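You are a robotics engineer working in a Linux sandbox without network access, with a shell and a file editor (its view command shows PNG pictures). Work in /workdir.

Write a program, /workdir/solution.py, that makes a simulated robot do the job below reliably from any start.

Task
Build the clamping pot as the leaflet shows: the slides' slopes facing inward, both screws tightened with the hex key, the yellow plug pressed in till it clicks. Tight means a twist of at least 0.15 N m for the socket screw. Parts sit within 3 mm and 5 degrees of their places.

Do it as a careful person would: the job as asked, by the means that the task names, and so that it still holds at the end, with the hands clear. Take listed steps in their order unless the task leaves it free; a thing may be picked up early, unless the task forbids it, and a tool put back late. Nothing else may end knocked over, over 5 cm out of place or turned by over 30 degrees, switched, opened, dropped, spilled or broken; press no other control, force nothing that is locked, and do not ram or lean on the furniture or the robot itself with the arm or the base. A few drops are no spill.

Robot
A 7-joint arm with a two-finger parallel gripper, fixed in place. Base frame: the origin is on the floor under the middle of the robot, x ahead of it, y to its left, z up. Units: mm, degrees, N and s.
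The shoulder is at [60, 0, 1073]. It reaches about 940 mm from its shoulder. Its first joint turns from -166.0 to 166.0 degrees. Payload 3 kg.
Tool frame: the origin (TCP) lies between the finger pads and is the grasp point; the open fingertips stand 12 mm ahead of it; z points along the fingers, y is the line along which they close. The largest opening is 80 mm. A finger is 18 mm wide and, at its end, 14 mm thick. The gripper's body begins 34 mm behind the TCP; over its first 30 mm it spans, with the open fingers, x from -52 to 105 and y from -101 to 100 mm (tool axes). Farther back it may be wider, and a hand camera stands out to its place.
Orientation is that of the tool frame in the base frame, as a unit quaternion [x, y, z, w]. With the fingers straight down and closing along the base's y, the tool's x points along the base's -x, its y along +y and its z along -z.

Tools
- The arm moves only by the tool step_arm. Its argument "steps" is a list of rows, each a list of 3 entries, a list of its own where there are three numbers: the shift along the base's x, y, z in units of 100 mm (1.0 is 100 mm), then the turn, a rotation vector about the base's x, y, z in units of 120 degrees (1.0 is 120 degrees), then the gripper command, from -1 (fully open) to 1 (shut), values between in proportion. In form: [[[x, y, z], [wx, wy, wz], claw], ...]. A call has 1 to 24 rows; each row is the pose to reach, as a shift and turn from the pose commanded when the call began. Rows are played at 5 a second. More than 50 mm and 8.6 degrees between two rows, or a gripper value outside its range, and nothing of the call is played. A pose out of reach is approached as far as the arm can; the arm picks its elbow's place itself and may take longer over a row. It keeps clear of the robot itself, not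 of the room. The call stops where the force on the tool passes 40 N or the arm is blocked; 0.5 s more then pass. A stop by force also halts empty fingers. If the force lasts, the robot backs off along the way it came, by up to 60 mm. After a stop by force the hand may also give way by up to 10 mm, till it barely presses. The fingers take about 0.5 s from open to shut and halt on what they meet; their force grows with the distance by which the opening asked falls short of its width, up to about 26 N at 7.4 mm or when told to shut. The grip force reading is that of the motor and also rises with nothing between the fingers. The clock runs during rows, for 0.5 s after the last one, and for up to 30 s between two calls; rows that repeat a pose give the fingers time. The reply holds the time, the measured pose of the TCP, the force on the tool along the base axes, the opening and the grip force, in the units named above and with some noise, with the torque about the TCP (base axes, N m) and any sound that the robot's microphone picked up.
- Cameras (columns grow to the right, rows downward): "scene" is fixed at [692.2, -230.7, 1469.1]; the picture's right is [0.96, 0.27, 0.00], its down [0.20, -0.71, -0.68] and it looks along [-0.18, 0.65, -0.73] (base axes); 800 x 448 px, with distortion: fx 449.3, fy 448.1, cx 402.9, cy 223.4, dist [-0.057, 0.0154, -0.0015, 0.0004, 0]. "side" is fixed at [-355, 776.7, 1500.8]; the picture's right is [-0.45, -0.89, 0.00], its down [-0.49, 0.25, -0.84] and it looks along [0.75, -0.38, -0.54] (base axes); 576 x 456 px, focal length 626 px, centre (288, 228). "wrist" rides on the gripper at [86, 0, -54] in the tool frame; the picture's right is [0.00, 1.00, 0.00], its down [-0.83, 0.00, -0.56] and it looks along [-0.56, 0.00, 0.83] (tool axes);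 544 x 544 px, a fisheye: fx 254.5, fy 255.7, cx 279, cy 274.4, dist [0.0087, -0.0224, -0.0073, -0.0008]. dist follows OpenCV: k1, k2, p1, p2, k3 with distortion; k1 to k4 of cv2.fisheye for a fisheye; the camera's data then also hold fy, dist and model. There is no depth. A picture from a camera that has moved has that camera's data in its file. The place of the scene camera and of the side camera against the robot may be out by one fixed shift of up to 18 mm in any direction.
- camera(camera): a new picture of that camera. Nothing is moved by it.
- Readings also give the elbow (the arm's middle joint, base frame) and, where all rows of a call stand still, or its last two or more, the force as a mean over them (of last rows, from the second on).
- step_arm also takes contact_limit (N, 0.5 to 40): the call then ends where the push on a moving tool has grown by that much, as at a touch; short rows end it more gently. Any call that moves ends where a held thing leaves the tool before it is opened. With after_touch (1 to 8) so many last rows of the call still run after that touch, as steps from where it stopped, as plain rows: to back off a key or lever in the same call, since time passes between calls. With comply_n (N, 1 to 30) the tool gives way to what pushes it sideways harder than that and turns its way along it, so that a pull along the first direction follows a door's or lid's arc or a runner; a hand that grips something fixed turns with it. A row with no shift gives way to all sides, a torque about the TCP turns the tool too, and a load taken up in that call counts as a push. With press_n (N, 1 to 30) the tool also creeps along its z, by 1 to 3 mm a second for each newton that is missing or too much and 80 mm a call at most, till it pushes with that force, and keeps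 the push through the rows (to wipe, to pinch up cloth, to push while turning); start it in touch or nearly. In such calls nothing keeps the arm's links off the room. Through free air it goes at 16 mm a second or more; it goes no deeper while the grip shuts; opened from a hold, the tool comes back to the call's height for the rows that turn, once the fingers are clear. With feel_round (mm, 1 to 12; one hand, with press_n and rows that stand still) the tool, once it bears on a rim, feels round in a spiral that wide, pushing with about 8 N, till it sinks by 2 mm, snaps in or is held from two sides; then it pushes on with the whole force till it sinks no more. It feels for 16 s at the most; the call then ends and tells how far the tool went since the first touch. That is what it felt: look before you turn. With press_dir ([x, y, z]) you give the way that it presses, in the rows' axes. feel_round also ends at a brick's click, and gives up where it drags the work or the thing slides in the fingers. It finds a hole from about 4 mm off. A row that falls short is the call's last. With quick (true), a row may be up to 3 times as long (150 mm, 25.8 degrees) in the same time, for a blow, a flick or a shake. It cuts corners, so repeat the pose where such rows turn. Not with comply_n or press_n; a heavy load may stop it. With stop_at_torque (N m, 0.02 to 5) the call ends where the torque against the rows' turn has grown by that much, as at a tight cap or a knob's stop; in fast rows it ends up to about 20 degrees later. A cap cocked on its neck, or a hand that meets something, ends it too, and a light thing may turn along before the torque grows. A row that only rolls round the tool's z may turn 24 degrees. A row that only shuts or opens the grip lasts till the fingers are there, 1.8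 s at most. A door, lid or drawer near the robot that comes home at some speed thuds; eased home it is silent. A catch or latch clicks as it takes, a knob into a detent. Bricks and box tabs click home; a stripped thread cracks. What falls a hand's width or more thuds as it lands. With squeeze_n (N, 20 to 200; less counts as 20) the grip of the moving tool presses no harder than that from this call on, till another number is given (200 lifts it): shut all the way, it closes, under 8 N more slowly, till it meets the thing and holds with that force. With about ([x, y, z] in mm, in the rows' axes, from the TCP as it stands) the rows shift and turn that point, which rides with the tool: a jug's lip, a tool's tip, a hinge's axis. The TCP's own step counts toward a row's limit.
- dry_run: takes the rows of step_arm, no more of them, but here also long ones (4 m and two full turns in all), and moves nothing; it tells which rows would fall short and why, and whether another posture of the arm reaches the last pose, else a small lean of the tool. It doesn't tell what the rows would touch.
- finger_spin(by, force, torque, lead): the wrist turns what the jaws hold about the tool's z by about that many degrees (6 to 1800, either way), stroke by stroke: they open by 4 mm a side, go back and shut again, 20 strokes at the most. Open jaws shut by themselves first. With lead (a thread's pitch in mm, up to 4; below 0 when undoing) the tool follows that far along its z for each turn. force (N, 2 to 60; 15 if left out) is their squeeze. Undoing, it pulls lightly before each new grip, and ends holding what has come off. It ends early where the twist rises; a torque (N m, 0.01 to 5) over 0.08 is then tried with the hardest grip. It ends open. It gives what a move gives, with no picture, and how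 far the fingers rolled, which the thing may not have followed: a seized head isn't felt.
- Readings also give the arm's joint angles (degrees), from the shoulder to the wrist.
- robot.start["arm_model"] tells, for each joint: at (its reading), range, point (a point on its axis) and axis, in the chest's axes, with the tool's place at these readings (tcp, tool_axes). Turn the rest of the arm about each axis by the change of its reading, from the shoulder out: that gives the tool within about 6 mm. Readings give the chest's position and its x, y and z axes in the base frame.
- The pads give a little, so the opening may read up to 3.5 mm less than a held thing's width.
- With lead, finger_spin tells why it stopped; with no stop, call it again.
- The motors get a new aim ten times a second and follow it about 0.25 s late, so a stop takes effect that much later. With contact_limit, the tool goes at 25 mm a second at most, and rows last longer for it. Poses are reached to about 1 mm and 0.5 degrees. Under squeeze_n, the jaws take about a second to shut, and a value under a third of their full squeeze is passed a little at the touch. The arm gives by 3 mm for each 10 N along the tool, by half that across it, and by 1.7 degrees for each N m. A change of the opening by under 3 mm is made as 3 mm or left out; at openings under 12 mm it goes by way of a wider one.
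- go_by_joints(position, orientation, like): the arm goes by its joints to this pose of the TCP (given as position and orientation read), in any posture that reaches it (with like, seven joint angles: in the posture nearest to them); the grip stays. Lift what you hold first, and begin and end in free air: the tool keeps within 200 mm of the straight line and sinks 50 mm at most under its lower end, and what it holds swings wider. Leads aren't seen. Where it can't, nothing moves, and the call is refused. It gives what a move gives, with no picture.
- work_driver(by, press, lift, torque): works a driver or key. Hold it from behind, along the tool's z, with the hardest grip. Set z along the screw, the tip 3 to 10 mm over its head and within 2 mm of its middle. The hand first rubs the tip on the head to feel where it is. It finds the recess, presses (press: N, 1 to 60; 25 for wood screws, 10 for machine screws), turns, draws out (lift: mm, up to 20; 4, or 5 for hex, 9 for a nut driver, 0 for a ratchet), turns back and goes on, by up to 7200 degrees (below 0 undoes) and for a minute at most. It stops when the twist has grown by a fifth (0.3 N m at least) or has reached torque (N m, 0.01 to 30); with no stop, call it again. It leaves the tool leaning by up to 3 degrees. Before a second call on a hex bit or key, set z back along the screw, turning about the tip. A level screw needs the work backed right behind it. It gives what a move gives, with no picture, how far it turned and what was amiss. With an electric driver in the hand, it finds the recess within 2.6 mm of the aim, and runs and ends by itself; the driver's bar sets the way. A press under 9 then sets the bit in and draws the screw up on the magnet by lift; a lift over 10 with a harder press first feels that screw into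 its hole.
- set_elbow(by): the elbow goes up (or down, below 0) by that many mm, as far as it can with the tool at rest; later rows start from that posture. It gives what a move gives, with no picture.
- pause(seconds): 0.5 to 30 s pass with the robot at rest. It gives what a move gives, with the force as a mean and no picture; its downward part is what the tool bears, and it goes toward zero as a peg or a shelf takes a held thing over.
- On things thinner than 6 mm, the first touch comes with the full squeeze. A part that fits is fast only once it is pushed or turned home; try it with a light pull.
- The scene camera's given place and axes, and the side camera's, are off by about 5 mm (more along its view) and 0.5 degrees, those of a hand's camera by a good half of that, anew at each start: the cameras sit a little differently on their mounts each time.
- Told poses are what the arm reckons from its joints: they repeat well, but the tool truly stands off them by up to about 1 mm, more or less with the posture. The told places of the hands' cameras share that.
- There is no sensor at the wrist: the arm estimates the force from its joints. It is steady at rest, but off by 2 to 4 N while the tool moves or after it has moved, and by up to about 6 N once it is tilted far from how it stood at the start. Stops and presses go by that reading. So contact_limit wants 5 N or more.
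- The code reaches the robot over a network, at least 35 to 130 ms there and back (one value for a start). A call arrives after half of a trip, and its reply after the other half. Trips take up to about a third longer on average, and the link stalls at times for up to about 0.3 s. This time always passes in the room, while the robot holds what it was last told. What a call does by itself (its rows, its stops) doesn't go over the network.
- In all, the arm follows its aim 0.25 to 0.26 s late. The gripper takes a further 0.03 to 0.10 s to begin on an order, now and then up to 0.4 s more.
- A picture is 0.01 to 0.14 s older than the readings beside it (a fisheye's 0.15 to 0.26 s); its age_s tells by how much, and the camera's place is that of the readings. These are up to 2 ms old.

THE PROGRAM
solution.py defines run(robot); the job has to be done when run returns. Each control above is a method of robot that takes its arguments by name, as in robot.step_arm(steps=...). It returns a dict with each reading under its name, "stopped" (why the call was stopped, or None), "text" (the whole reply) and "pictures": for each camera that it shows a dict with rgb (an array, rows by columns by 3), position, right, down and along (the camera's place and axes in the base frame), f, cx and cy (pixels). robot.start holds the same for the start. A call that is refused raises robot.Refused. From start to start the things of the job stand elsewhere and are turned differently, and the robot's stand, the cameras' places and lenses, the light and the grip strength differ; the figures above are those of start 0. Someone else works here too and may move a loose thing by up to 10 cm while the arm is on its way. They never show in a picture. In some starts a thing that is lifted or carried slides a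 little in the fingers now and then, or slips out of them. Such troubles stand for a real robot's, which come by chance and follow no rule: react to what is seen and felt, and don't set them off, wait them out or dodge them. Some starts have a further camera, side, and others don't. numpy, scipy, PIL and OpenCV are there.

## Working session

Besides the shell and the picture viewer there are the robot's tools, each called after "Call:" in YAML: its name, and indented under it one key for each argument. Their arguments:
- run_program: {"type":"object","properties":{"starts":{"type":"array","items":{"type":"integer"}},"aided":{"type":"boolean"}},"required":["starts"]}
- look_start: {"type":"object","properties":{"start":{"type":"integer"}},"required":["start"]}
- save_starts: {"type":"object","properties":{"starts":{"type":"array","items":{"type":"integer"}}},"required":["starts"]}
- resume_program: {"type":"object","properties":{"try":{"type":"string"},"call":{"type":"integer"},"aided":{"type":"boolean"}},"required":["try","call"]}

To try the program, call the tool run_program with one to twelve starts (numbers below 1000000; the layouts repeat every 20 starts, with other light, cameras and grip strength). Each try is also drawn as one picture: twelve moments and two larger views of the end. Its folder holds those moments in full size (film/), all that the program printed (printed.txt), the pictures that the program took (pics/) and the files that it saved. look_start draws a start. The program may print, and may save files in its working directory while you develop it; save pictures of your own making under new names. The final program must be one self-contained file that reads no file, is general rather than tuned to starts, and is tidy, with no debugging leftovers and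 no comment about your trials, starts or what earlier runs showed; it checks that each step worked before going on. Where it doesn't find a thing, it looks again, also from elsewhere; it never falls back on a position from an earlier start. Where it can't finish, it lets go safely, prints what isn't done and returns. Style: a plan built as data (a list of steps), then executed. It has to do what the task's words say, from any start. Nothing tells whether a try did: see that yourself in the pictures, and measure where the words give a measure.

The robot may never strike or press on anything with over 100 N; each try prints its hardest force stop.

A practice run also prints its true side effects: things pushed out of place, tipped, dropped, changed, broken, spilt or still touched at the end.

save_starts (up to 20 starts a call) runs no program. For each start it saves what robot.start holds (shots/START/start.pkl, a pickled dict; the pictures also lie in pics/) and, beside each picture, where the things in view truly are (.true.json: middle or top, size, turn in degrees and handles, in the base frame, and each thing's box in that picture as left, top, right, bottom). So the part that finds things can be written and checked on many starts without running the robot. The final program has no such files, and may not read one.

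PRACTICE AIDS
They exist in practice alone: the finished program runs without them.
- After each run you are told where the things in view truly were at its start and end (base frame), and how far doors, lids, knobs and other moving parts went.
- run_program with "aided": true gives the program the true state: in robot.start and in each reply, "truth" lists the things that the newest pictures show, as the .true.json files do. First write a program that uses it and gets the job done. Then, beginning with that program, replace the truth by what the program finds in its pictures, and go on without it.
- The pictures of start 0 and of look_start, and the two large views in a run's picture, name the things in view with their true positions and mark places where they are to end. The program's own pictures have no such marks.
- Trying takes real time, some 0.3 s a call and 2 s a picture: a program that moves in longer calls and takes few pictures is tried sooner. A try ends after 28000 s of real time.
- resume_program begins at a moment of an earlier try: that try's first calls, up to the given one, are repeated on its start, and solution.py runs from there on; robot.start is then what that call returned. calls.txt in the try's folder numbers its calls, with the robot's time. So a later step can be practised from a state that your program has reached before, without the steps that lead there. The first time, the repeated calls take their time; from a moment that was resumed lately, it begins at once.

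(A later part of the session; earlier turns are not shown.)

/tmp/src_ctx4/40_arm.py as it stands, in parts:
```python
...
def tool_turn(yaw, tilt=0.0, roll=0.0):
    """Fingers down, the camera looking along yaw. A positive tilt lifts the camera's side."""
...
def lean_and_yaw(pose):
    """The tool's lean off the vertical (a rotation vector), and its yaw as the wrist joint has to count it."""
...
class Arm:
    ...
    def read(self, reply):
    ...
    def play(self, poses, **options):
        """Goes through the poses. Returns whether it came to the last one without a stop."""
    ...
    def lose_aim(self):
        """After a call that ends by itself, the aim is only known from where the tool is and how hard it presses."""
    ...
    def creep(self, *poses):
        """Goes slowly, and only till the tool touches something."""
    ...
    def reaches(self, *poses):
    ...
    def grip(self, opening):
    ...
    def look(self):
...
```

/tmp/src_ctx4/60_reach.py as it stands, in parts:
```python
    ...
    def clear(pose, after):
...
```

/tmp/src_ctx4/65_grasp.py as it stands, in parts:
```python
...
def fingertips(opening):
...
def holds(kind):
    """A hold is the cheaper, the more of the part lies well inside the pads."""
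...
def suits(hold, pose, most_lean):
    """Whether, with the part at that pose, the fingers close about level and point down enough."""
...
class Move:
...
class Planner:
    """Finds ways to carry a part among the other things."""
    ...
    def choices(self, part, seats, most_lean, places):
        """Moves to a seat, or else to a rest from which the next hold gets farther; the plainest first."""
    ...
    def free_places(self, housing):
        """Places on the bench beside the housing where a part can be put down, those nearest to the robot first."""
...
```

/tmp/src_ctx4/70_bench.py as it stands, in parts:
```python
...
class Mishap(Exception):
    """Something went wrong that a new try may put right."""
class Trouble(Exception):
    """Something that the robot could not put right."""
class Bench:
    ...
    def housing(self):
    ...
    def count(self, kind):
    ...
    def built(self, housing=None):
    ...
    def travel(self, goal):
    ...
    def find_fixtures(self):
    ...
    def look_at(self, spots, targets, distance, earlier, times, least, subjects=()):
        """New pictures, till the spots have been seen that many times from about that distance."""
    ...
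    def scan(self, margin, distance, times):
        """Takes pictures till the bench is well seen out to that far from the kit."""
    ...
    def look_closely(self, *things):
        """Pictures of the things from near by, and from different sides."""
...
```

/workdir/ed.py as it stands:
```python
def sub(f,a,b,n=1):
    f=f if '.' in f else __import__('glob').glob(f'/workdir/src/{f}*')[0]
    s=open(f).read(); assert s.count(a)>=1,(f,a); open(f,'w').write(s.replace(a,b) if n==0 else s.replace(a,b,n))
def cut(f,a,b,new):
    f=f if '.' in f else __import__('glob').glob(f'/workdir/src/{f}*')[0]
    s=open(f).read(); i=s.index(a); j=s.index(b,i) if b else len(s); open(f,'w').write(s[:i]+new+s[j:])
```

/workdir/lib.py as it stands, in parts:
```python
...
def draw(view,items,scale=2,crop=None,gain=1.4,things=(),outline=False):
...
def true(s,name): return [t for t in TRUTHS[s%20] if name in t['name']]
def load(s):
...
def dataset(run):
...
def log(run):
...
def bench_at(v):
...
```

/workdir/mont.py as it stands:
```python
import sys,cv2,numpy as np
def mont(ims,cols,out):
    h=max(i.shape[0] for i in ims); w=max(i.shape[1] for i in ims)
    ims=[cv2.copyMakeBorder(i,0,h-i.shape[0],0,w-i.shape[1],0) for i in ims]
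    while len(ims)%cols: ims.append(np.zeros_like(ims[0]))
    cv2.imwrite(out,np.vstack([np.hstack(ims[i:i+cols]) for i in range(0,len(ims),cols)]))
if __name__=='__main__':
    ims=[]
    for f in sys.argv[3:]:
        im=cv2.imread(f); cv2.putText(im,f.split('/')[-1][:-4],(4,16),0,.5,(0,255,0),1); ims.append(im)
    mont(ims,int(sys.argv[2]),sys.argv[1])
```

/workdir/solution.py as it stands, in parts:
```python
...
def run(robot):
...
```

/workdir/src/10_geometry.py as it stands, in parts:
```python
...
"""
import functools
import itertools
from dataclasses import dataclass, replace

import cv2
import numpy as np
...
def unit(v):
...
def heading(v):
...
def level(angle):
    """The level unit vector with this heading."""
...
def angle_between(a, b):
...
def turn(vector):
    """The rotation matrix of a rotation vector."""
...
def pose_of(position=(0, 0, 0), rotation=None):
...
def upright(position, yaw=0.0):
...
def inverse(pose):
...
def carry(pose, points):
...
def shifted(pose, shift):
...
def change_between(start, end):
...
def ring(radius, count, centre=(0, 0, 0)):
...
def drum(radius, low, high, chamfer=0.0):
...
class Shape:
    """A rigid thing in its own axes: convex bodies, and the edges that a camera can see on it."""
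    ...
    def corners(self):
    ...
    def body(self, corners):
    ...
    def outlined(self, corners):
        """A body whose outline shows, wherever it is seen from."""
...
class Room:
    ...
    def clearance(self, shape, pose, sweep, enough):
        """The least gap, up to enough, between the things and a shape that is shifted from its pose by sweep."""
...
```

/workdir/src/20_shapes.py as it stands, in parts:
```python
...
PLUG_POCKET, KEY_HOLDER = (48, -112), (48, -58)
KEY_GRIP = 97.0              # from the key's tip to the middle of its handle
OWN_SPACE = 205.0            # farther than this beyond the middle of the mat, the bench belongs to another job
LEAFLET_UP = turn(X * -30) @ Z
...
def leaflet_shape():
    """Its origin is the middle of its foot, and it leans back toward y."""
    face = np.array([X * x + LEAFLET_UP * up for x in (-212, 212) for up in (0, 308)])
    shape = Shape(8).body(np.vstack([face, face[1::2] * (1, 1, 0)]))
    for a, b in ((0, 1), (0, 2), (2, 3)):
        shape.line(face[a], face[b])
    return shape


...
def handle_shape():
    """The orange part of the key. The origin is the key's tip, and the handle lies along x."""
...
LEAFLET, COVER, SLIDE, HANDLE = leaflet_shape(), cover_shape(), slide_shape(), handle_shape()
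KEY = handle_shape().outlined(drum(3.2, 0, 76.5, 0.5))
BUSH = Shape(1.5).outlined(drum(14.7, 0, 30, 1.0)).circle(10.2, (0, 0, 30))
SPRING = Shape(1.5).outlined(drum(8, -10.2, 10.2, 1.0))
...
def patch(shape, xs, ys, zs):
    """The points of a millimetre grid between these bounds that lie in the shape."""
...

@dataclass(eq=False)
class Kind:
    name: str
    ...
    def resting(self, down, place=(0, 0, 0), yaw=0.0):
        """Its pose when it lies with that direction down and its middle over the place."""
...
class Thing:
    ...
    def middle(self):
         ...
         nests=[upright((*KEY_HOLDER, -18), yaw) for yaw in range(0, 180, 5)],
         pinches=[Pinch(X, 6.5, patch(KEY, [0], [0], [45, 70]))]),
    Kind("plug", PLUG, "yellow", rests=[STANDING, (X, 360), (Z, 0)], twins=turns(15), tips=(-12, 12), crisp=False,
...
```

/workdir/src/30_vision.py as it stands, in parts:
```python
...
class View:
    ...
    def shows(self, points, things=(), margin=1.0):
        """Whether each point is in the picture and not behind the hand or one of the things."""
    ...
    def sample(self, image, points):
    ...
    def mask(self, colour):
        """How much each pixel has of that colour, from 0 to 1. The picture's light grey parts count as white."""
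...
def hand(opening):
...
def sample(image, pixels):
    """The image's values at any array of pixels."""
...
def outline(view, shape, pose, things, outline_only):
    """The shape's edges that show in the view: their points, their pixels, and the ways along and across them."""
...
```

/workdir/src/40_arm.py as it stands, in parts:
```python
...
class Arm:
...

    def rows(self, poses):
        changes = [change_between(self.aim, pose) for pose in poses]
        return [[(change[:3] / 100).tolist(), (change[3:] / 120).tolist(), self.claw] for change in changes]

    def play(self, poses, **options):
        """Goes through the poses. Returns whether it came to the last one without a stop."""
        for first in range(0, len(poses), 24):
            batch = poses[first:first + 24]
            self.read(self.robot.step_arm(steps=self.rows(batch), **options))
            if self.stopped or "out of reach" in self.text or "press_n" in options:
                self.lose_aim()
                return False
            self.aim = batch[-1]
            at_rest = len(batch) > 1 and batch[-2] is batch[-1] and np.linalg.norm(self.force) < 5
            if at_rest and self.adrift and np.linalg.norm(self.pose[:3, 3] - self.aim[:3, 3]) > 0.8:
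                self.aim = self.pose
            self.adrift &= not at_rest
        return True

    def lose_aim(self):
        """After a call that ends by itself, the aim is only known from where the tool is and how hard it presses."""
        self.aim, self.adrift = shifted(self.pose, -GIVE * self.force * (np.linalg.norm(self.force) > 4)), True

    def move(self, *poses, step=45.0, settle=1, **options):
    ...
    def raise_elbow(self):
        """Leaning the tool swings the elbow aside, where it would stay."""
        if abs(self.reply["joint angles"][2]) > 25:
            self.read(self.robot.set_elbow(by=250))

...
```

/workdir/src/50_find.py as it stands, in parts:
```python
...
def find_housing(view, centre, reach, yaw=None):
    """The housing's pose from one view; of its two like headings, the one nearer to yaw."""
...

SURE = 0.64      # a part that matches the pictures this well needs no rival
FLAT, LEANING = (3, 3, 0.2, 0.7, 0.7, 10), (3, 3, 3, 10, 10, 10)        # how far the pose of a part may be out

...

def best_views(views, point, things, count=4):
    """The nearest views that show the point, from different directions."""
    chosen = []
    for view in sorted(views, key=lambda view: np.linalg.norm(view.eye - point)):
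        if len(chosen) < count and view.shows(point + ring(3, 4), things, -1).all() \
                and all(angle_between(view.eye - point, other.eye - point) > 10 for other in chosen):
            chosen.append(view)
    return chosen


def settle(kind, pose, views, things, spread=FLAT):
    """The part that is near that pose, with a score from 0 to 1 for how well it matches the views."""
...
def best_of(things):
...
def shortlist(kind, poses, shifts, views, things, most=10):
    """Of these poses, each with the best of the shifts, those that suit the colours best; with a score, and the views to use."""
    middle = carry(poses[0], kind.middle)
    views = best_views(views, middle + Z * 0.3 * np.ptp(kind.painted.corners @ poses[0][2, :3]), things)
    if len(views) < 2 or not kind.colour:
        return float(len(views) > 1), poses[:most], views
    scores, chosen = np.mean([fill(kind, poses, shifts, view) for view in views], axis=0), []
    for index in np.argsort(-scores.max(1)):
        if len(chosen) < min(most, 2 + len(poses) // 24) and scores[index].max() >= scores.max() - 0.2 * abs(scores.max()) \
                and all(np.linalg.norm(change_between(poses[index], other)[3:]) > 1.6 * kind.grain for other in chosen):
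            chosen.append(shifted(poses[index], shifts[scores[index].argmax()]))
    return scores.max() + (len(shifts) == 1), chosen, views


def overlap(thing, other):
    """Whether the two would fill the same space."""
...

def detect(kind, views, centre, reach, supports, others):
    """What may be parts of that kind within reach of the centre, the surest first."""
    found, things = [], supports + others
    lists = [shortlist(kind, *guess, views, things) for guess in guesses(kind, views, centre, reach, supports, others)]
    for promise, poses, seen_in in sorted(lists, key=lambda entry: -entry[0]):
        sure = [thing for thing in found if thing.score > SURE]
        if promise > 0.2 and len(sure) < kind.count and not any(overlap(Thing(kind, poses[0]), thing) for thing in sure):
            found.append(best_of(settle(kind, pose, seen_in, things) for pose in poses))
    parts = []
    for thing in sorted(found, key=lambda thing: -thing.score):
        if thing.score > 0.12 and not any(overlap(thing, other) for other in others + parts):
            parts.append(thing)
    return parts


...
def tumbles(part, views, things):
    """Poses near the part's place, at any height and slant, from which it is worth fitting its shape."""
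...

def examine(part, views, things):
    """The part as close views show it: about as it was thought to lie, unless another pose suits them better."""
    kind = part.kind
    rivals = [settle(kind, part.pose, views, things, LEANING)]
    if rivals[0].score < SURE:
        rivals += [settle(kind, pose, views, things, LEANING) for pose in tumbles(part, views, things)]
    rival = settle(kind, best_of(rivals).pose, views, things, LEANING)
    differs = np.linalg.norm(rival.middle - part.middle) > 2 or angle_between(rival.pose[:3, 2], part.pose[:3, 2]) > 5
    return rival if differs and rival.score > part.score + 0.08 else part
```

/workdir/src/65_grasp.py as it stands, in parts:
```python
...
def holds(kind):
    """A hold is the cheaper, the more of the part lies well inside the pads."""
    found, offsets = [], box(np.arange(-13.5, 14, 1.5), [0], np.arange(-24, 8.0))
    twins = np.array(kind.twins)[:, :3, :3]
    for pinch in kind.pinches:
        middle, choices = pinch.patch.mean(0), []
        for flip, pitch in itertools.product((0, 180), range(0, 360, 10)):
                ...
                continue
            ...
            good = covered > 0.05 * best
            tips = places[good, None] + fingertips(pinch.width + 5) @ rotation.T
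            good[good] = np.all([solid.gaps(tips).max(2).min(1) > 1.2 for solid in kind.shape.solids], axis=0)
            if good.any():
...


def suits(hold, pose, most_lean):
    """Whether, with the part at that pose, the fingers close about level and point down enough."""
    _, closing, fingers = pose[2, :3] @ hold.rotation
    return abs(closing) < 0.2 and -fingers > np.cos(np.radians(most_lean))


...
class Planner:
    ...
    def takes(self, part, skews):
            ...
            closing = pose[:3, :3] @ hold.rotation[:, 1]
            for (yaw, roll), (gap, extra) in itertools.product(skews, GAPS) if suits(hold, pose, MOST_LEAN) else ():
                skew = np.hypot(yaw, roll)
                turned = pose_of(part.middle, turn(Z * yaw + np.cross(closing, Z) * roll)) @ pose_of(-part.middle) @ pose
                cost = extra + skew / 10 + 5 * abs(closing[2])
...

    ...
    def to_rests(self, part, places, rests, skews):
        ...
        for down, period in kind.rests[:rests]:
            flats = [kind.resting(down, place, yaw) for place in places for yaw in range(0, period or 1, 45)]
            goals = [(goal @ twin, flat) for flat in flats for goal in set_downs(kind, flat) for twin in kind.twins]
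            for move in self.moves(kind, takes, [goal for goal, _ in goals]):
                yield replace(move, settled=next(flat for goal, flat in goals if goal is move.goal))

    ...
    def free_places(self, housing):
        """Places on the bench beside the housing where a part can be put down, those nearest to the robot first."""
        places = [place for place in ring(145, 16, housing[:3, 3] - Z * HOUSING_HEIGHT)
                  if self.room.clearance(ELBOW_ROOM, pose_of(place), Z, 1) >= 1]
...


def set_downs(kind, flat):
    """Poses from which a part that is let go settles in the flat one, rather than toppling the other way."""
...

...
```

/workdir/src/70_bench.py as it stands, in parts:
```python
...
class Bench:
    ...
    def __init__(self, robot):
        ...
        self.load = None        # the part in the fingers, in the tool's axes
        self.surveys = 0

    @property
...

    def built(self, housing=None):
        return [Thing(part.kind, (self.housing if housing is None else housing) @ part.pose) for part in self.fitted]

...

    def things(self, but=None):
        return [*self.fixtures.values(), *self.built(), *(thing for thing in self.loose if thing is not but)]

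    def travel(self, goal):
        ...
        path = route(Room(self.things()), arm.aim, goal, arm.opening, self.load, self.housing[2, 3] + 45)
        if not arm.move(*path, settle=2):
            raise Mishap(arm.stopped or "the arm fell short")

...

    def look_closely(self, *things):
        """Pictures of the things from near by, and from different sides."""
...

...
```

View /tmp/a.png

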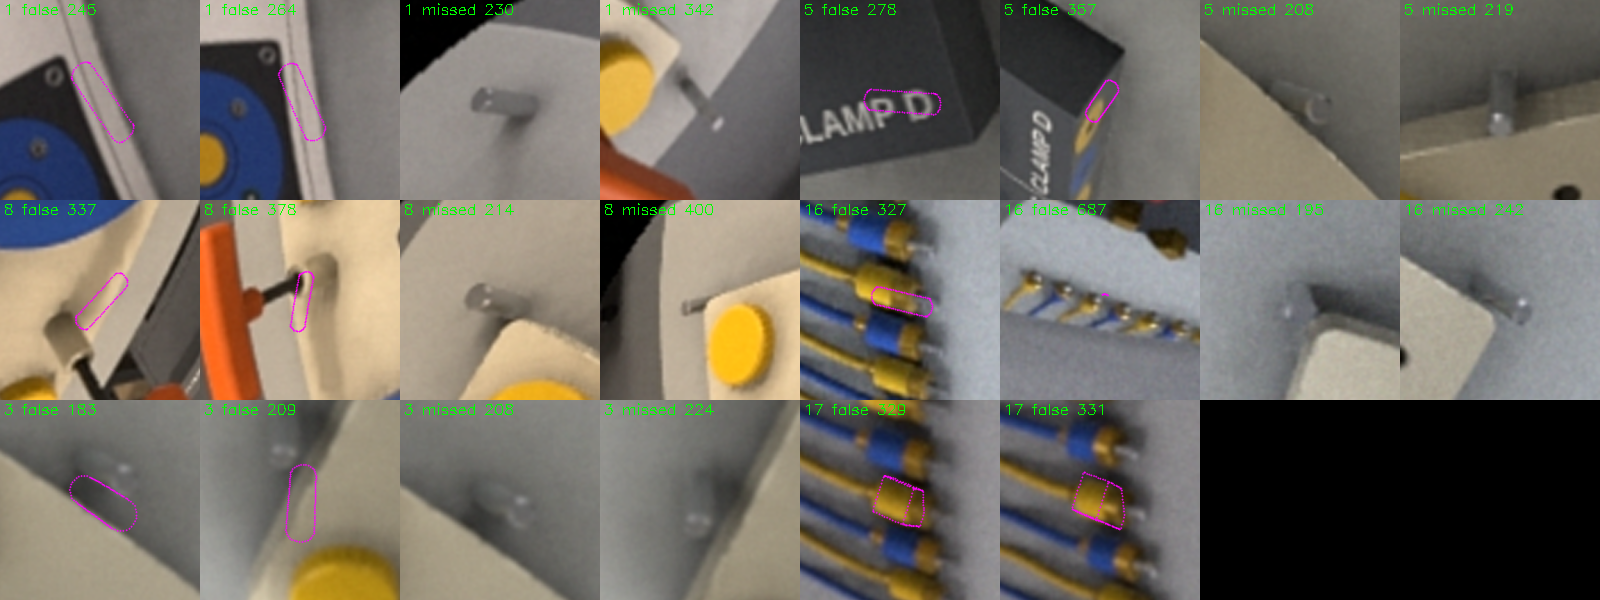

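```bash
cd /workdir && cat > evalstock.py <<'E'
exec(open('/workdir/lib.py').read())
from multiprocessing import Pool
cv2.setNumThreads(1)
names=sys.argv[2].split(',') if len(sys.argv)>2 else TALL_PARTS+SMALL_PARTS
def first_survey(run):
    if run.startswith('017'):
        b,V=dataset(run); return b.fixtures,b.views,b.loose
    V=log(run); n=next(i for i,e in enumerate(V.raw) if 'survey' not in e['tag'] and 'scan' not in e['tag'] and 'calibrate' not in e['tag'] and 'find_housing' not in e['tag'] or 'confirm' in e['tag'])
    b=bench_at(V[n]); return b.fixtures,V[1:n],b.loose
def one(run):
    s=int(run.split('start')[1]); F,V,L=first_survey(run); lines=[]; t0=time.time()
    sup=[t for k,t in F.items() if k in('bench','housing','tray','mat')]; others=[t for t in F.values() if t not in sup]
    for t in L:
        if t.kind.name not in names: (sup if t.kind.name=='cover' else others).append(t)
    for n in names:
        k=KINDS[n]; f=detect(k,V,F['housing'].pose[:3,3],420,sup,others); T=true(s,n if n!='key' else 'hex')[:k.count]; out=[]; hit=set()
        for th in f[:k.count+2]:
            e=[np.linalg.norm(np.array(t['centre'])-th.middle) for t in T]; ok=not e or min(e)<8
            if e and ok: hit.add(np.argmin(e))
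            out.append(f'{th.score*100:.0f}'+('' if ok else f'X{th.rest}'))
        lines.append(n[:3]+' '+' '.join(out)+' MISS'*(len(T)-len(hit))); (sup if n=='cover' else others).extend(f[:k.count])
    return f'{s} {len(V)}v {time.time()-t0:.0f}s '+' | '.join(lines)
if __name__=='__main__':
  runs=sorted(d.split('/')[-1] for p in sys.argv[1].split(',') for d in glob.glob(f'/workdir/runs/{p}*'))
  with Pool(2) as p:
    for l in p.imap(one,runs): print(l,flush=True)
E
timeout 570 python evalstock.py 017,018,019
```

```text
41 18v 20s cov 68 | key 63 | plu 88 | bus 47 | sli 78 76 75 74 | spr 80 73 72 71 | scr 64 54 12X0 | pin 77 76 31X0 27X0multiprocessing.pool.RemoteTraceback: 
"""
Traceback (most recent call last):
  File "/workdir/evalstock.py", line 11, in one
    s=int(run.split('start')[1]); F,V,L=first_survey(run); lines=[]; t0=time.time()
                                        ~~~~~~~~~~~~^^^^^
  File "/workdir/evalstock.py", line 7, in first_survey
    b,V=dataset(run); return b.fixtures,b.views,b.loose
        ~~~~~~~^^^^^
  File "<string>", line 33, in dataset
IndexError: list index out of range
"""

The above exception was the direct cause of the following exception:

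Traceback (most recent call last):
  File "/workdir/evalstock.py", line 26, in <module>
    for l in p.imap(one,runs): print(l,flush=True)
             ~~~~~~^^^^^^^^^^
IndexError: list index out of range
```

```bash
cd /workdir && sed -i "s|for d in glob.glob(f'/workdir/runs/{p}\*'))|for d in glob.glob(f'/workdir/runs/{p}*') if glob.glob(d+'/*.pkl'))|" evalstock.py && timeout 570 python evalstock.py 017,018,019
```

```text
41 18v 20s cov 68 | key 63 | plu 88 | bus 47 | sli 78 76 75 74 | spr 80 73 72 71 | scr 64 54 12X0 | pin 77 76 31X0 27X0
52 20v 25s cov 77 | key 62 | plu 91 | bus 57 12X1 | sli 80 69 66 62 23X4 | spr 73 70 69 65 | scr 75 51 12X0 | pin 62 62 31X0 27X0
57 20v 20s cov 67 | key 38 | plu 86 | bus 45 | sli 65 61 61 52 | spr 60 60 57 53 | scr 43 38 20X0 | pin 54 50 36X0 32X0
54 21v 29s cov 66 | key 58 | plu 65 | bus 44 | sli 68 66 61 21 16X0 | spr 66 63 61 55 | scr 61 58 23X0 19X0 | pin 72 60 27X1 25X1
60 20v 18s cov 72 | key 65 | plu 79 | bus 49 | sli 81 77 72 65 | spr 69 67 65 61 | scr 69 55 | pin 72 56 35X1 32X0
61 19v 26s cov 57 | key 35 | plu 82 | bus 44 | sli 66 64 56 56 18X4 | spr 66 62 61 52 | scr 54 44 | pin 79 74 35X0 32X0
62 19v 17s cov 74 | key 68 | plu 91 | bus 55 13X1 | sli 79 79 74 68 | spr 79 65 65 62 | scr 78 74 | pin 73 72 30X0
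63 19v 20s cov 73 | key 63 | plu 77 | bus 57 19X1 12X1 | sli 73 72 71 71 | spr 70 67 66 64 | scr 64 58 | pin 63 58 29X1 28X0
64 17v 26s cov 63 | key 54 | plu 74 | bus 43 | sli 72 67 62 49 31X1 26X1 | spr 60 57 45 43 | scr 60 56 18X0 16X0 | pin 49 46 37X0 34X1
65 19v 22s cov 77 | key 65 | plu 91 | bus 60 | sli 69 64 62 57 24X4 | spr 66 64 58 57 | scr 57 55 17X0 14X0 | pin 66 57X1 37 36X0
```

```bash
cd /workdir && cat > /tmp/t.py <<'E'
import sys; sys.argv=['x']
exec(open('/workdir/evalstock.py').read().split("if __name__")[0])
ims=[]
for run in ('019_start65','019_start60','019_start64'):
    s=int(run[-2:]); n='pin'
    F,V,L=first_survey(run); sup=[t for k,t in F.items() if k in('bench','housing','tray','mat')]; others=[t for t in F.values() if t not in sup]
    for t in L:
        if t.kind.name!=n: (sup if t.kind.name=='cover' else others).append(t)
    f=detect(KINDS[n],V,F['housing'].pose[:3,3],420,sup,others); T=true(s,n)
    for t in [t for t in f[:4] if t.score<.6]:
        c=t.middle; print(s,c.round(),t.rest,round(t.score,2))
        for v in best_views(V,c+2*Z,sup+others,4):
            im=cv2.resize(draw(v,[(t.shape,t.pose)],scale=4,crop=(c,36)),(180,180),interpolation=cv2.INTER_AREA); cv2.putText(im,f'{s} {t.score:.2f} {np.linalg.norm(v.eye-c):.0f}',(3,14),0,.5,(0,255,0)); ims.append(im)
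mont(ims,8,'/tmp/a.png')
E
python /tmp/t.py
```

```text
65 [820. 126. 746.] 1 0.57
65 [472. 236. 756.] 0 0.37
65 [126. 480. 754.] 0 0.36
60 [627. 199. 761.] 0 0.56
60 [663. 485. 787.] 1 0.35
60 [637. 144. 754.] 0 0.32
64 [534. 313. 755.] 0 0.49
64 [685. 553. 753.] 0 0.46
64 [459. 159. 756.] 0 0.37
64 [462. 517. 787.] 1 0.34
```

View /tmp/a.png

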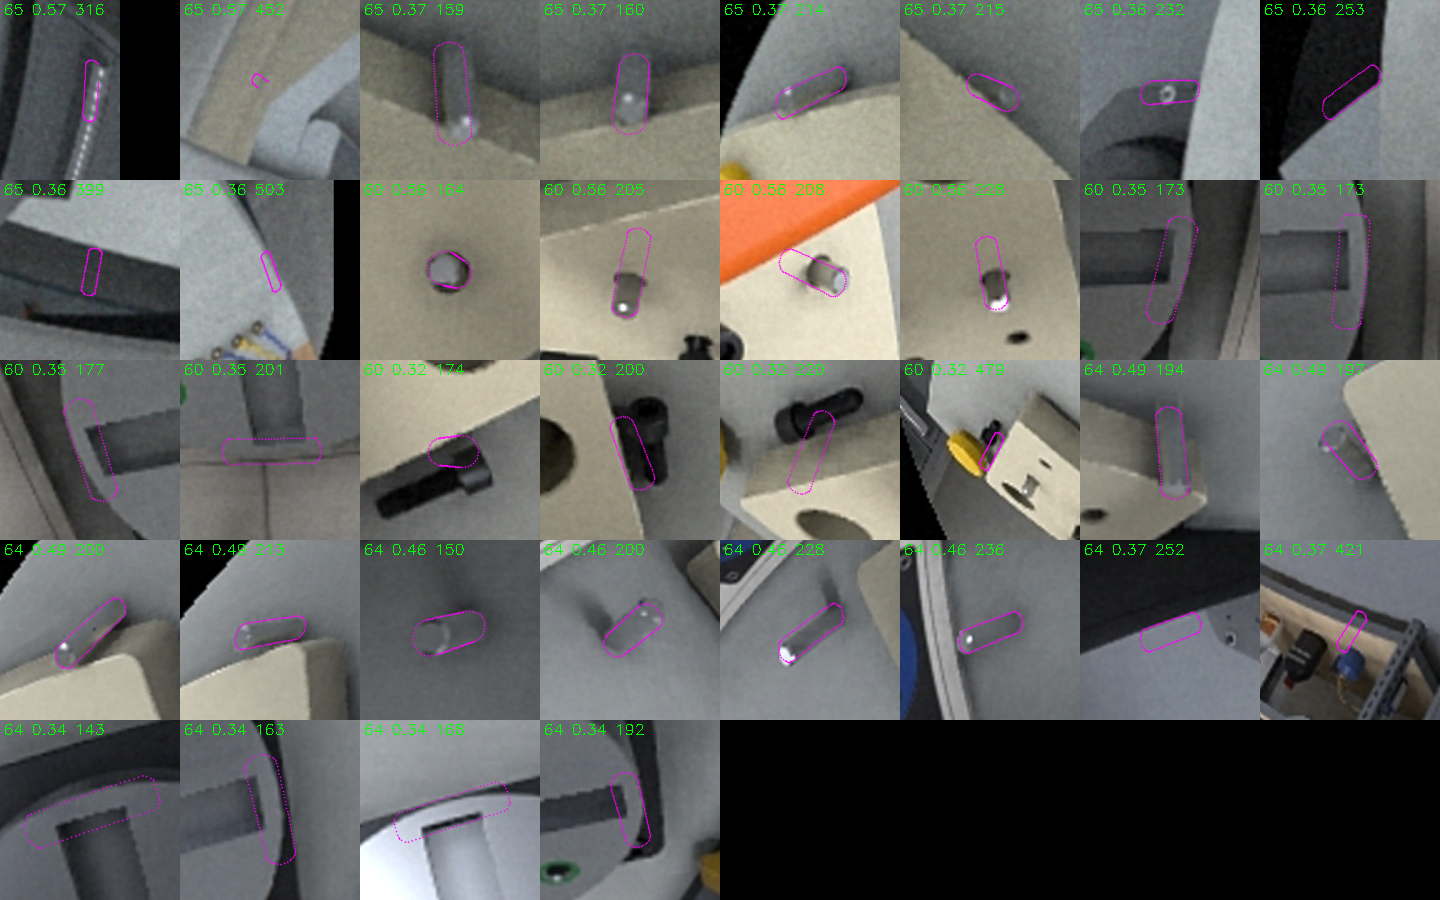

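```bash
cd /workdir && cat > /tmp/e.py <<'E'
import sys; sys.path.insert(0,'/workdir')
from ed import *
# ---- shapes
sub('20','''    """Its origin is the middle of its foot, and it leans back toward y."""''','''    """Its origin is the middle of its foot, and it leans back toward y, where the room ends."""''')
sub('20','''    shape = Shape(8).body(np.vstack([face, face[1::2] * (1, 1, 0)]))
''','''    shape = Shape(8).body(np.vstack([face, face[1::2] * (1, 1, 0)])).body(box((-700, 700), (170, 600), (0, 600)))
''')
sub('20','patch(KEY, [0], [0], [45, 70])','patch(KEY, [0], [0], [34, 62])')
sub('20','KEY_GRIP = 97.0              # from the key\'s tip to the middle of its handle\n','KEY_GRIP, KEY_DEPTH = 97.0, 42.0        # from the key\'s tip to the middle of its handle, and to the holder\'s mouth\n')
sub('20','KEY = handle_shape().outlined(drum(3.2, 0, 76.5, 0.5))','KEY = handle_shape().outlined(drum(3.2, 0, 76.5, 0.5))\nKEY_TIP = Shape(0.8).outlined(drum(3.2, 0, 8, 0.5))')
# ---- arm
cut('40','    def rows(self, poses):','    def play(','''    def rows(self, poses):
        rows, last = [], np.zeros(3)
        for pose in poses:
            change = change_between(self.aim, pose)
            last = min((change[3:] + extra * unit(change[3:]) for extra in (0, -360)), key=lambda way: np.linalg.norm(way - last))
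            rows.append([(change[:3] / 100).tolist(), (last / 120).tolist(), self.claw])
        return rows

''')
sub('40','''        self.aim, self.adrift = shifted(self.pose, -GIVE * self.force * (np.linalg.norm(self.force) > 4)), True
''','''        pressing = np.linalg.norm(self.force) > 4 and "now the measured one" not in self.text
        self.aim, self.adrift = shifted(self.pose, -GIVE * self.force * pressing), True
''')
sub('40','''        if abs(self.reply["joint angles"][2]) > 25:
''','''        if abs(level(lean_and_yaw(self.pose)[2] + 90) @ (self.reply["elbow"] - SHOULDER)) > 130:
''')
# ---- find
sub('50','''def best_views(views, point, things, count=4):
    """The nearest views that show the point, from different directions."""
    chosen = []
    for view in sorted(views, key=lambda view: np.linalg.norm(view.eye - point)):
        if len(chosen) < count and view.shows(point + ring(3, 4), things, -1).all() \\
''','''def best_views(views, point, things, near):
    """The nearest views that show the point, from different directions."""
    chosen = []
    for view in sorted(views, key=lambda view: np.linalg.norm(view.eye - point)):
        if len(chosen) < 4 and np.linalg.norm(view.eye - point) < near and view.shows(point + ring(3, 4), things, -1).all() \\
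''')
sub('50','poses[0][2, :3]), things)','poses[0][2, :3]), things, 250 + 6 * kind.radius)')
sub('50','''SURE = 0.64      # a part that matches the pictures this well needs no rival
''','''SURE, LIKELY, POSSIBLE = 0.64, 0.45, 0.3        # how well a part matches the pictures
''')
cut('50','def examine(',None,'''def examine(part, views, things):
    """The part as close views show it: as it was thought to lie, unless another pose suits them better."""
    def shown(thing):
        return sum(len(outline(view, kind.shape, thing.pose, things, False)[0]) for view in views) + 1

    def merit(thing):
        return thing.score * np.sqrt(min(1, shown(thing) / shown(part)))

    kind = part.kind
    poses = [part.pose, *(tumbles(part, views, things) if part.score < 0.55 else ())]
    rival = max((settle(kind, pose, views, things, LEANING) for pose in poses), key=merit)
    rival = settle(kind, rival.pose, views, things, LEANING)
    return rival if merit(rival) > part.score + 0.08 and not alike(rival, part, 2, 5) else part
''')
sub('50','''def detect(kind''','''def alike(thing, other, shift, angle):
    """Whether two parts of one kind lie in the same place and the same way, to within that shift and angle."""
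    kind = thing.kind
    axes = [2] if len(kind.twins) > 2 else [0, 2]
    turned = min(max(angle_between((thing.pose @ twin)[:3, axis], other.pose[:3, axis]) for axis in axes) for twin in kind.twins)
    return np.linalg.norm(thing.middle - other.middle) < shift and turned < angle


def detect(kind''')
# ---- grasp
sub('65','''@dataclass(eq=False)
class Hold:''','''def hand_points(opening):
    """The fingertips, and points on the rest of the hand that a long part could meet."""
    fingers = box((-10.5, 10.5), (-opening / 2 - 3, opening / 2 + 3), (-12, -20, -28))
    palm = np.vstack([box(np.linspace(-21, 21, 7), (0,), (-34,)), box((-21, 21), (0,), (-42, -50)), box((-32, -42, -52), (0,), (-49,))])
    return np.vstack([fingertips(opening), fingers, palm])


@dataclass(eq=False)
class Hold:''')
sub('65','tips = places[good, None] + fingertips(pinch.width + 5) @ rotation.T','tips = places[good, None] + hand_points(pinch.width + 5) @ rotation.T')
sub('65','''def suits(hold, pose, most_lean):''','''def suits(hold, pose, most_lean, most_roll=0.2):''')
sub('65','abs(closing) < 0.2 and','abs(closing) < most_roll and')
sub('65','''            for (yaw, roll), (gap, extra) in itertools.product(skews, GAPS) if suits(hold, pose, MOST_LEAN) else ():
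                skew = np.hypot(yaw, roll)
''','''            slanted = abs(part.pose[2, 2]) % 0.99 > 0.2
            for (yaw, roll), (gap, extra) in itertools.product(skews, GAPS) if suits(hold, pose, MOST_LEAN, 0.2 + 0.3 * slanted) else ():
                skew = np.hypot(yaw, roll)
''')
sub('65','''            flats = [kind.resting(down, place, yaw) for place in places for yaw in range(0, period or 1, 45)]
''','''            flats = [kind.resting(down, place, yaw) for place in places for yaw in range(0, period or 1, 45)]
            flats = [flat for flat in flats if self.room.clearance(kind.shape, shifted(flat, 3 * Z), Z, 1) >= 1]
''')
cut('65','        places = [place for place in ring(145','def set_downs','''        places = [place for radius in (145, 175) for place in ring(radius, 16, housing[:3, 3] - Z * HOUSING_HEIGHT)
                  if self.room.clearance(ELBOW_ROOM, pose_of(place), Z, 1) >= 1]
        return sorted(places, key=lambda place: np.linalg.norm(place - SHOULDER) + 9 * np.linalg.norm(place - housing[:3, 3]))[:2]


''')
# ---- bench
sub('70','''        self.surveys = 0
''','''        self.known = False      # whether the list of loose parts is up to date
        self.searches = 0       # how many surveys there have been since a part was last taken
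        self.letdowns = []      # parts that could not be taken where they seemed to be
''')
cut('70','    def built(','    def things(','''    def built(self):
        return [Thing(part.kind, self.housing @ part.pose) for part in self.fitted]

    def supports(self):
        """The things that parts can lie on, and all else that stands on the bench."""
        things = self.things()
        supports = [thing for thing in things if thing.kind.name in ("bench", "housing", "tray", "mat", "cover")]
        return supports, [thing for thing in things if thing not in supports]

''')
sub('70','''        if not arm.move(*path, settle=2):
            raise''','''        if not arm.move(*path, step=30 if self.load else 45, settle=2):
            self.known = False
            raise''')
cut('70','    def look_closely(',None,'''    def look_closely(self, part):
        """Pictures of the part from near by, and from different sides."""
        radius = part.kind.radius
        spots = part.middle + ring(0.7 * radius, 6) + Z * 0.5 * (part.corners[:, 2].max() - part.middle[2])
        for distance in 110 + radius * np.array([1, 3, 6]):
            views = self.look_at(spots, [part.middle], distance, [], 2.5, 0.3, [part])
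            if len(views) > 1:
                break
        return views

    def confirm(self, part):
        """A part that is not on the list, as close pictures show it. If it is not there, its score tells so."""
        kind, views = part.kind, self.look_closely(part)
        if len(views) < 2:
            return replace(part, score=0)
        found = detect(kind, views, part.middle, 25 + kind.radius, *self.supports())
        return examine(best_of([*found[:1], settle(kind, part.pose, views, self.things())]), views, self.things())

    def doubt(self, part):
        return sum(other.kind is part.kind and np.linalg.norm(other.middle - part.middle) < 8 for other in self.letdowns)

    def take_stock(self, names, thorough):
        """Lists the loose parts of these kinds. If thorough, it takes a close look at those that are in doubt."""
        self.loose = [thing for thing in self.loose if thing.kind.name not in names]
        for kind in (KINDS[name] for name in names):
            missing, parts = kind.count - self.count(kind), []
            found = detect(kind, self.views, self.housing[:3, 3], 420, *self.supports()) if missing else []
            for part in sorted(found, key=self.doubt)[:missing + 3]:
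                if sum(other.score > min(LIKELY, 1.5 * part.score) for other in parts) < missing:
                    seen = self.confirm(part) if thorough and (part.score < LIKELY or self.doubt(part)) else part
                    if seen.score < POSSIBLE:
                        self.letdowns += [part] * thorough
                    elif not any(overlap(seen, other) for other in parts):
                        parts.append(seen)
            self.loose += sorted(parts, key=lambda part: 0.1 * self.doubt(part) - part.score)[:missing]

    def survey(self):
        """Finds the fixtures and all loose parts. After a fruitless time it looks farther, and from more sides."""
        if self.searches > 5:
            raise Trouble("a part is missing or out of reach")
        if self.fixtures:
            self.views = []
        else:
            self.find_housing()
            self.find_fixtures()
        self.scan(50, 260, 1)
        self.find_fixtures()
        if not all(name in self.fixtures for name in ("tray", "mat", "leaflet")):
            self.scan(120, 260, 2)
            self.find_fixtures()
        self.take_stock(TALL_PARTS, False)
        self.scan(90 + 40 * self.searches, 190, 2.5 + 0.5 * min(self.searches, 2))
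        self.find_fixtures()
        self.take_stock(TALL_PARTS + SMALL_PARTS, False)
        for name in TALL_PARTS + SMALL_PARTS:
            parts = [part for part in self.loose if part.kind.name == name and part.score > LIKELY and not self.doubt(part)]
            if len(parts) + self.count(KINDS[name]) < KINDS[name].count:
                self.take_stock([name], True)
        self.known, self.searches = True, self.searches + 1
''')
E
python /tmp/e.py && cat > src/80_job.py <<'E'


# ---------------------------------------------------------------- building the pot

@dataclass
class Fitting:
    """Where the parts of one kind go, and how they get there."""
    kind: Kind
    seats: list             # their poses in the housing's axes
    lead: list              # the offsets from the seat (outward, up) that they pass; at the last one they are let go
    most_lean: float        # of the tool as it brings them
    slack: float            # how far short of each offset they may stop
    feel: float = 3.0       # how far round they are felt into their hole if they stop sooner


HEAD_TOP, TIGHT_TIP, PLUG_TOP = 32.0, 25.5, 43.5        # above the housing: a loose screw, the key in a tight one, the plug


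def outward(seat):
    return level(heading(seat[:3, 3]))


class Job(Bench):
    """The steps of the job."""

    def __init__(self, robot):
        super().__init__(robot)
        self.upset = False      # whether the hand has yet to be freed after a mishap
        self.taken = None       # the move by which the load was taken
        self.width = None       # the opening as the fingers closed on it
        self.tight = []
        self.key_turn, self.key_out = None, False
        self.clicked = False

    # ------------------------------------------------------------ taking and letting go

    def choose(self, kind, moves_of):
        """A part of that kind that is really there, and a move for it that the arm can make."""
        def urgency(part):
            return np.linalg.norm((part.middle - self.housing[:3, 3])[:2]) > 80, self.doubt(part), part.rest

        for listed in sorted((thing for thing in self.loose if thing.kind is kind), key=urgency):
            self.loose.remove(listed)
            part = self.confirm(listed)
            if part.score < POSSIBLE:
                self.letdowns.append(listed)
                break
            self.loose.insert(0, part)
            moves = iter(moves_of(part))
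            tried = list(itertools.islice(moves, 2 * self.doubt(part)))
            for move in itertools.chain(itertools.islice(moves, 12), tried):
                end = move.goal @ inverse(move.held)
                if self.arm.reaches(shifted(move.tool, move.way[-1]), move.tool, shifted(end, 40 * Z), end):
                    return part, move
            self.letdowns.append(part)
        self.known = False
        raise Mishap(f"no {kind.name} could be taken")

    def take(self, part, move):
        def fail(reason):
            self.letdowns.append(part)
            raise Mishap(f"{reason} the {part.kind.name}")

        arm = self.arm
        arm.grip(move.opening)
        self.travel(shifted(move.tool, move.way[-1]))
        seen = settle(part.kind, part.pose, [arm.look()], self.things(part), (0.7, 0.7, 0.1, 0.1, 0.1, 1))
        if seen.score < 0.2 and not self.doubt(part):
            fail("the camera lost sight of")
        tool = shifted(move.tool, (seen.middle - part.middle).clip(-1.5, 1.5) * (seen.score > POSSIBLE))
        way = [shifted(tool, shift) for shift in move.way]
        if not arm.creep(*way[-2::-1], tool):
            if np.linalg.norm(arm.pose[:3, 3] - tool[:3, 3]) > 2.5:
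                arm.move(*(pose for pose in way if pose[2, 3] > arm.pose[2, 3]), step=15)
                fail("the fingers met something beside")
            arm.move(shifted(arm.pose, 0.6 * Z))
        arm.grip(0)
        if abs(arm.opening + 1 - move.width) > 2.5:
            self.known = arm.opening > 3
            arm.grip(move.opening)
            arm.move(*way, step=15)
            fail("the fingers did not close on")
        self.loose.remove(part)
        self.taken = replace(move, tool=tool, held=shifted(move.held, carry(inverse(arm.pose), tool[:3, 3]) * (1, 0, 1)))
        self.load, self.width, self.searches, arm.heard = Thing(part.kind, self.taken.held), arm.opening, 0, ""
        arm.move(*way, step=15)
        self.check_grip()

    def holding(self):
        return self.load is not None and self.arm.opening > self.width - 3 and "left the tool" not in self.arm.text

    def check_grip(self):
        if not self.holding():
            raise Mishap(f"the {self.load.kind.name} slipped out")

    def lead_in(self, poses, slack, feel):
        """Creeps through the poses with the load, going on from wherever it touches. Returns whether it came to the last."""
        arm = self.arm
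        arm.move(poses[0], step=8, settle=2)
        offset = (poses[0] - arm.pose)[:3, 3].clip(-1, 1) * (np.linalg.norm(arm.force) < 6)
        for pose in poses[1:]:
            self.check_grip()
            arm.creep(shifted(pose, offset))
            if feel and self.holding() and arm.pose[2, 3] > pose[2, 3] + slack:
                arm.play([arm.aim] * 4, press_n=9, feel_round=feel, press_dir=[0, 0, -1])
            self.check_grip()
            if arm.pose[2, 3] > pose[2, 3] + slack:
                return False
            if arm.stopped:
                offset = (arm.pose - pose)[:3, 3] * (1, 1, 0)
        return True

    def let_go(self):
        """Opens the fingers a little and draws them up. Returns the part as it was when they opened."""
        arm = self.arm
        part, self.load = Thing(self.load.kind, arm.pose @ self.load.pose), None
        arm.grip(self.width + 1 + RELEASE)
        arm.move(shifted(arm.aim, 45 * Z), step=15)
        return part

    def put_back(self):
        """Returns the load to where it was taken."""
        move, is_key = self.taken, self.load.kind is KINDS["key"]
        self.travel(shifted(move.tool, move.way[-1]))
        if is_key:
            self.see_key(self.arm.look())
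        tool = move.tool @ move.held @ inverse(self.load.pose)
        if not self.lead_in([shifted(tool, shift) for shift in (*move.way[::-1], 0.5 * Z)], 20 if is_key else 4, 5) and is_key:
            raise Mishap("the key did not go into its holder")
        self.key_out &= not (is_key and tool[2, 2] < -0.95 and (tool @ self.load.pose)[2, 2] > 0.95)
        self.loose.insert(0, self.let_go())

    def recover(self):
        """Gets the hand into the open, and puts back what it still holds."""
        arm, dropped = self.arm, self.load and not self.holding()
        arm.move(shifted(arm.aim, Z * max(10, BENCH_GUESS + 110 - arm.aim[2, 3])), step=15)
        if dropped or self.load and not self.holding():
            self.load, self.known = None, False
        if self.load:
            self.put_back()
        self.upset = False

    def withdraw(self):
        """Leaves whatever is still in the fingers on what is under it, and lifts the hand clear."""
        arm = self.arm
        if self.holding():
            arm.creep(shifted(arm.aim, Z * (BENCH_GUESS - arm.aim[2, 3])))
            self.let_go()
        arm.move(shifted(arm.aim, Z * max(0, BENCH_GUESS + 250 - arm.aim[2, 3])))

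    # ------------------------------------------------------------ fitting parts

    def see_pot(self, view):
        """The housing's pose as the view shows it, which takes out the error of the arm's present posture."""
        shape = COVER if self.count(KINDS["cover"]) else HOUSING
        hiders = [thing for thing in self.built() if thing.shape is not COVER] + [Thing(self.load.kind, view.tool @ self.load.pose)]
        for spread, windows in (((1, 1, 0.5, 0.1, 0.1, 0.4), (3, 2, 1.5)), ((5, 5, 0.5, 0.1, 0.1, 3), (12, 8, 5, 3, 2, 1.5))):
            pose, agree = fit(shape, self.housing, [view], spread, windows, hiders)
            if agree > 0.35:
                if np.linalg.norm(change_between(self.housing, pose)) > 2:
                    self.fixtures["housing"].pose = pose
                return pose
        self.known = False
        raise Mishap("the pot is not where it stood")

    def bring(self, fitting, seats):
        """Brings a part into one of the seats and returns that seat, or puts it down where it can be held better."""
        kind, up = fitting.kind, fitting.lead[-1][1]

        def moves_of(part):
            planner = Planner(self.things(part))
            goals = [shifted(self.housing @ seat, up * Z) for seat in seats]
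            return planner.choices(part, goals, fitting.most_lean, planner.free_places(self.housing))

        def path(housing):
            return [housing @ shifted(seat, away * outward(seat) + up * Z) @ inverse(self.load.pose) for away, up in fitting.lead]

        part, move = self.choose(kind, moves_of)
        self.take(part, move)
        if move.settled is not None:
            tool = move.goal @ inverse(self.load.pose)
            self.travel(shifted(tool, 25 * Z))
            self.lead_in([shifted(tool, 12 * Z), tool], np.inf, 0)
            self.let_go()
            self.loose.insert(0, Thing(kind, move.settled))
            return None
        seat = inverse(self.housing) @ shifted(move.goal, -up * Z)
        self.travel(shifted(path(self.housing)[0], 8 * Z))
        self.check_grip()
        view = self.arm.look()
        if kind is KINDS["key"]:
            self.see_key(view)
        if not self.lead_in(path(self.housing if kind is KINDS["key"] else self.see_pot(view)), fitting.slack, fitting.feel):
            raise Mishap(f"the {kind.name} did not go in")
        self.let_go()
        return seat

    def fit_part(self, fitting):
        """Fits one part, and looks whether it is in its seat."""
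        kind = fitting.kind
        seats = [seat for seat in fitting.seats if not any(alike(Thing(kind, seat), part, 5, 180) for part in self.fitted if part.kind is kind)]
        if (seat := self.bring(fitting, seats)) is None:
            return
        meant, self.known = Thing(kind, self.housing @ seat), False
        views = self.look_closely(meant)
        seen = examine(settle(kind, meant.pose, views, self.things(), (1.5, 1.5, 1.5, 4, 4, 4)), views, self.things())
        self.known = seen.score > 0.25
        if not self.known or not alike(seen, meant, 2.8, 8):
            self.loose.insert(0, seen)
            raise Mishap(f"the {kind.name} is not in its seat")
        self.fitted.append(Thing(kind, seat))

    # ------------------------------------------------------------ the key and the plug

    def take_key(self):
        """Takes the key by its handle, from straight above. A key that lies is only stood in its holder."""
        def moves_of(key):
            tools = [pose_of(carry(key.pose, KEY_GRIP * Z), tool_turn(heading(key.pose[:, 0]) + flip)) for flip in (0, 180)]
            held = pose_of(KEY_GRIP * Z, DOWN)
            return [Move(tool, [(KEY_DEPTH + 20) * Z], 40, 18.5, held, tool @ held) for tool in sorted(tools, key=strain) if key.pose[2, 2] > 0.95]

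        kind, self.key_out = KINDS["key"], True
        if any(thing.kind is kind and thing.pose[2, 2] <= 0.95 for thing in self.loose):
            seats = [inverse(self.housing) @ self.fixtures["tray"].pose @ nest for nest in kind.nests[::4]]
            seat = self.bring(KEY_IN, seats)
            self.loose += [] if seat is None else [Thing(kind, self.housing @ seat)]
            return
        self.take(*self.choose(kind, moves_of))
        if self.key_turn is None:
            self.key_turn = self.taken.tool[:3, :3]
        self.taken.tool = pose_of(self.taken.tool[:3, 3], self.key_turn)

    def see_key(self, view):
        """Finds by its black tip how far the key has swung in the fingers, and returns that angle."""
        def match(swung):
            pose = view.tool @ pose_of(rotation=turn(Y * swung)) @ self.taken.held
            points, pixels, _, normals = outline(view, KEY_TIP, pose, (), True)
            steps = sample(view.mask("black"), pixels - 1.5 * normals) - sample(view.mask("black"), pixels + 1.5 * normals)
            return steps[points[:, 2] < 1].sum() / max(6, (points[:, 2] < 1).sum())

        swung = max(np.arange(-12, 12.1, 0.2), key=match)
        swung *= match(swung) > 0.2
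        self.load = Thing(self.load.kind, pose_of(rotation=turn(Y * swung)) @ self.taken.held)
        return swung

    def set_key(self, hole):
        """Brings the key's tip a little over a screw's head. It is checked first, with the cover behind it."""
        def tool(housing, point):
            return pose_of(carry(housing, point) - rotation @ self.load.pose[:3, 3], rotation)

        yaw = heading(carry(self.housing, (*hole, 0)) - SHOULDER) + 45
        rotation, ahead = tool_turn(yaw), level(yaw - heading(self.housing[:, 0]))
        spot_of_cover = min((46 * level(angle) for angle in range(0, 360, 90)), key=lambda at: np.linalg.norm((at - 20 * ahead)[:2] - hole))
        self.travel(tool(self.housing, spot_of_cover - 20 * ahead + (COVER_DISC + 35) * Z))
        self.check_grip()
        view = self.arm.look()
        if abs(self.see_key(view)) > 1.8:
            raise Mishap("the key has swung in the fingers")
        above = tool(self.see_pot(view), (*hole, HEAD_TOP + 6))
        self.arm.move(shifted(above, 10 * Z), above, step=6, settle=2)
        self.check_grip()

    def tighten(self):
        """Tightens one screw, once the key is in the hand."""
        if not self.load:
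            return self.take_key()
        arm, hole, misses = self.arm, SCREW_HOLES[len(self.tight)], 0
        for _ in range(8):
            self.set_key(hole)
            arm.read(arm.robot.work_driver(by=3600, press=10, lift=5, torque=0.6))
            arm.lose_aim()
            tip, why = carry(inverse(self.housing) @ arm.pose, self.load.pose[:3, 3])[2], arm.stopped or ""
            self.check_grip()
            arm.move(shifted(arm.aim, Z * max(4, HEAD_TOP + 10 - tip)), step=5)
            if "twist" in why and tip < TIGHT_TIP:
                return self.tight.append(hole)
            misses = misses + 1 if why else 0
            if misses == 3:
                break
        raise Mishap("the key did not get the screw tight")

    def return_key(self):
        if self.load:
            self.put_back()
        else:
            self.take_key()

    def press_plug(self):
        arm, centre = self.arm, self.housing[:3, 3]
        tool = pose_of(centre + Z * (PLUG_TOP + 12), tool_turn(heading(centre - SHOULDER)))
        arm.grip(16)
        self.travel(shifted(tool, 12 * Z))
        arm.creep(shifted(tool, Z))
        for force in (24, 30):
            arm.play([arm.aim] * 12, press_n=force)
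            self.clicked = "snap" in arm.heard or "click" in arm.heard
            if self.clicked:
                break
        arm.move(shifted(arm.aim, 30 * Z), step=10, settle=2)
        if not self.clicked:
            raise Mishap("the plug did not click")
E
cat > src/90_plan.py <<'E'


# ---------------------------------------------------------------- the plan

CHANNELS = [upright((0, 0, 0), yaw) for yaw in range(0, 360, 90)]
BUSH_IN = Fitting(KINDS["bush"], [pose_of((0, 0, -12.5))], [(0, 20), (0, 0.5)], 45, slack=4)
SLIDES_IN = Fitting(KINDS["slide"], [channel @ pose_of((25.9, 0, 0.5)) for channel in CHANNELS],
                    [(5, 14), (5, 2), (0, 2), (0, 0.7)], 15, slack=2.5)
SPRINGS_IN = Fitting(KINDS["spring"], [channel @ pose_of((47.9, 0, 0.5), turn(90 * Y)) for channel in CHANNELS],
                     [(6, 20), (6, 9), (-2, 9), (-2, 2.7)], 15, slack=2.5, feel=0)
PINS_IN = Fitting(KINDS["pin"], [pose_of((*hole, -11.5)) for hole in DOWEL_HOLES], [(0, 19), (0, 0.5)], 55, slack=4)
COVER_ON = Fitting(KINDS["cover"], [np.eye(4)], [(0, 26), (0, 0.3)], 25, slack=4)
SCREWS_IN = Fitting(KINDS["screw"], [pose_of((*hole, -1)) for hole in SCREW_HOLES], [(0, 26), (0, 4)], 55, slack=5)
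PLUG_IN = Fitting(KINDS["plug"], [pose_of((0, 0, 25.8))], [(0, 14), (0, 1.5)], 45, slack=2.5)
KEY_IN = Fitting(KINDS["key"], [], [(0, KEY_DEPTH + 10), (0, 18)], 55, slack=8, feel=5)


@dataclass(eq=False)
class Step:
    title: str
    action: Callable        # gets the step a bit further
    done: Callable
    tries: int              # how many actions it may take in all


def fitting_step(title, fitting):
    kind = fitting.kind
    return Step(title, lambda job: job.fit_part(fitting), lambda job: job.count(kind) == kind.count, 10 + 5 * kind.count)


PLAN = [
    Step("free the hand", Job.recover, lambda job: not job.upset, 40),
    Step("find the parts", Job.survey, lambda job: job.known, 25),
    fitting_step("put the bush into the bore", BUSH_IN),
    fitting_step("put the slides into the channels, slopes inward", SLIDES_IN),
    fitting_step("put the springs behind the slides", SPRINGS_IN),
    fitting_step("put the pins into the green holes", PINS_IN),
    fitting_step("put the cover on the pins", COVER_ON),
    fitting_step("put the screws into their holes", SCREWS_IN),
    Step("tighten both screws with the hex key", Job.tighten, lambda job: len(job.tight) == len(SCREW_HOLES), 24),
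    Step("put the key back", Job.return_key, lambda job: not job.key_out, 12),
    fitting_step("put the plug into the cover", PLUG_IN),
    Step("press the plug in till it clicks", Job.press_plug, lambda job: job.clicked, 3),
]


def run(robot):
    """Always works on the first step that is not done, so that a mishap leads back to the steps that put it right."""
    job, tries = Job(robot), collections.Counter()
    while to_do := [step for step in PLAN if not step.done(job)]:
        step = to_do[0]
        tries[step] += 1
        try:
            if tries[step] > step.tries:
                raise Trouble("it did not work after many tries")
            step.action(job)
            if step.done(job):
                print(f"Done: {step.title}.")
        except (Mishap, robot.Refused) as mishap:
            print(f"Mishap: {mishap}.")
            job.upset = True
        except Trouble as trouble:
            print(f"Stopped: {trouble}. Not done: {'; '.join(step.title for step in to_do)}.")
            break
    job.withdraw()
E
python - <<'E'
import sys; sys.path.insert(0,'/workdir')
from ed import *
sub('10','import functools\n','import collections\nimport functools\n')
sub('10','from dataclasses import dataclass, replace\n','from dataclasses import dataclass, replace\nfrom typing import Callable\n')
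E
python -c "exec(open('lib.py').read()); print(len(holds(KINDS['key'])))"
```

```text
31
```

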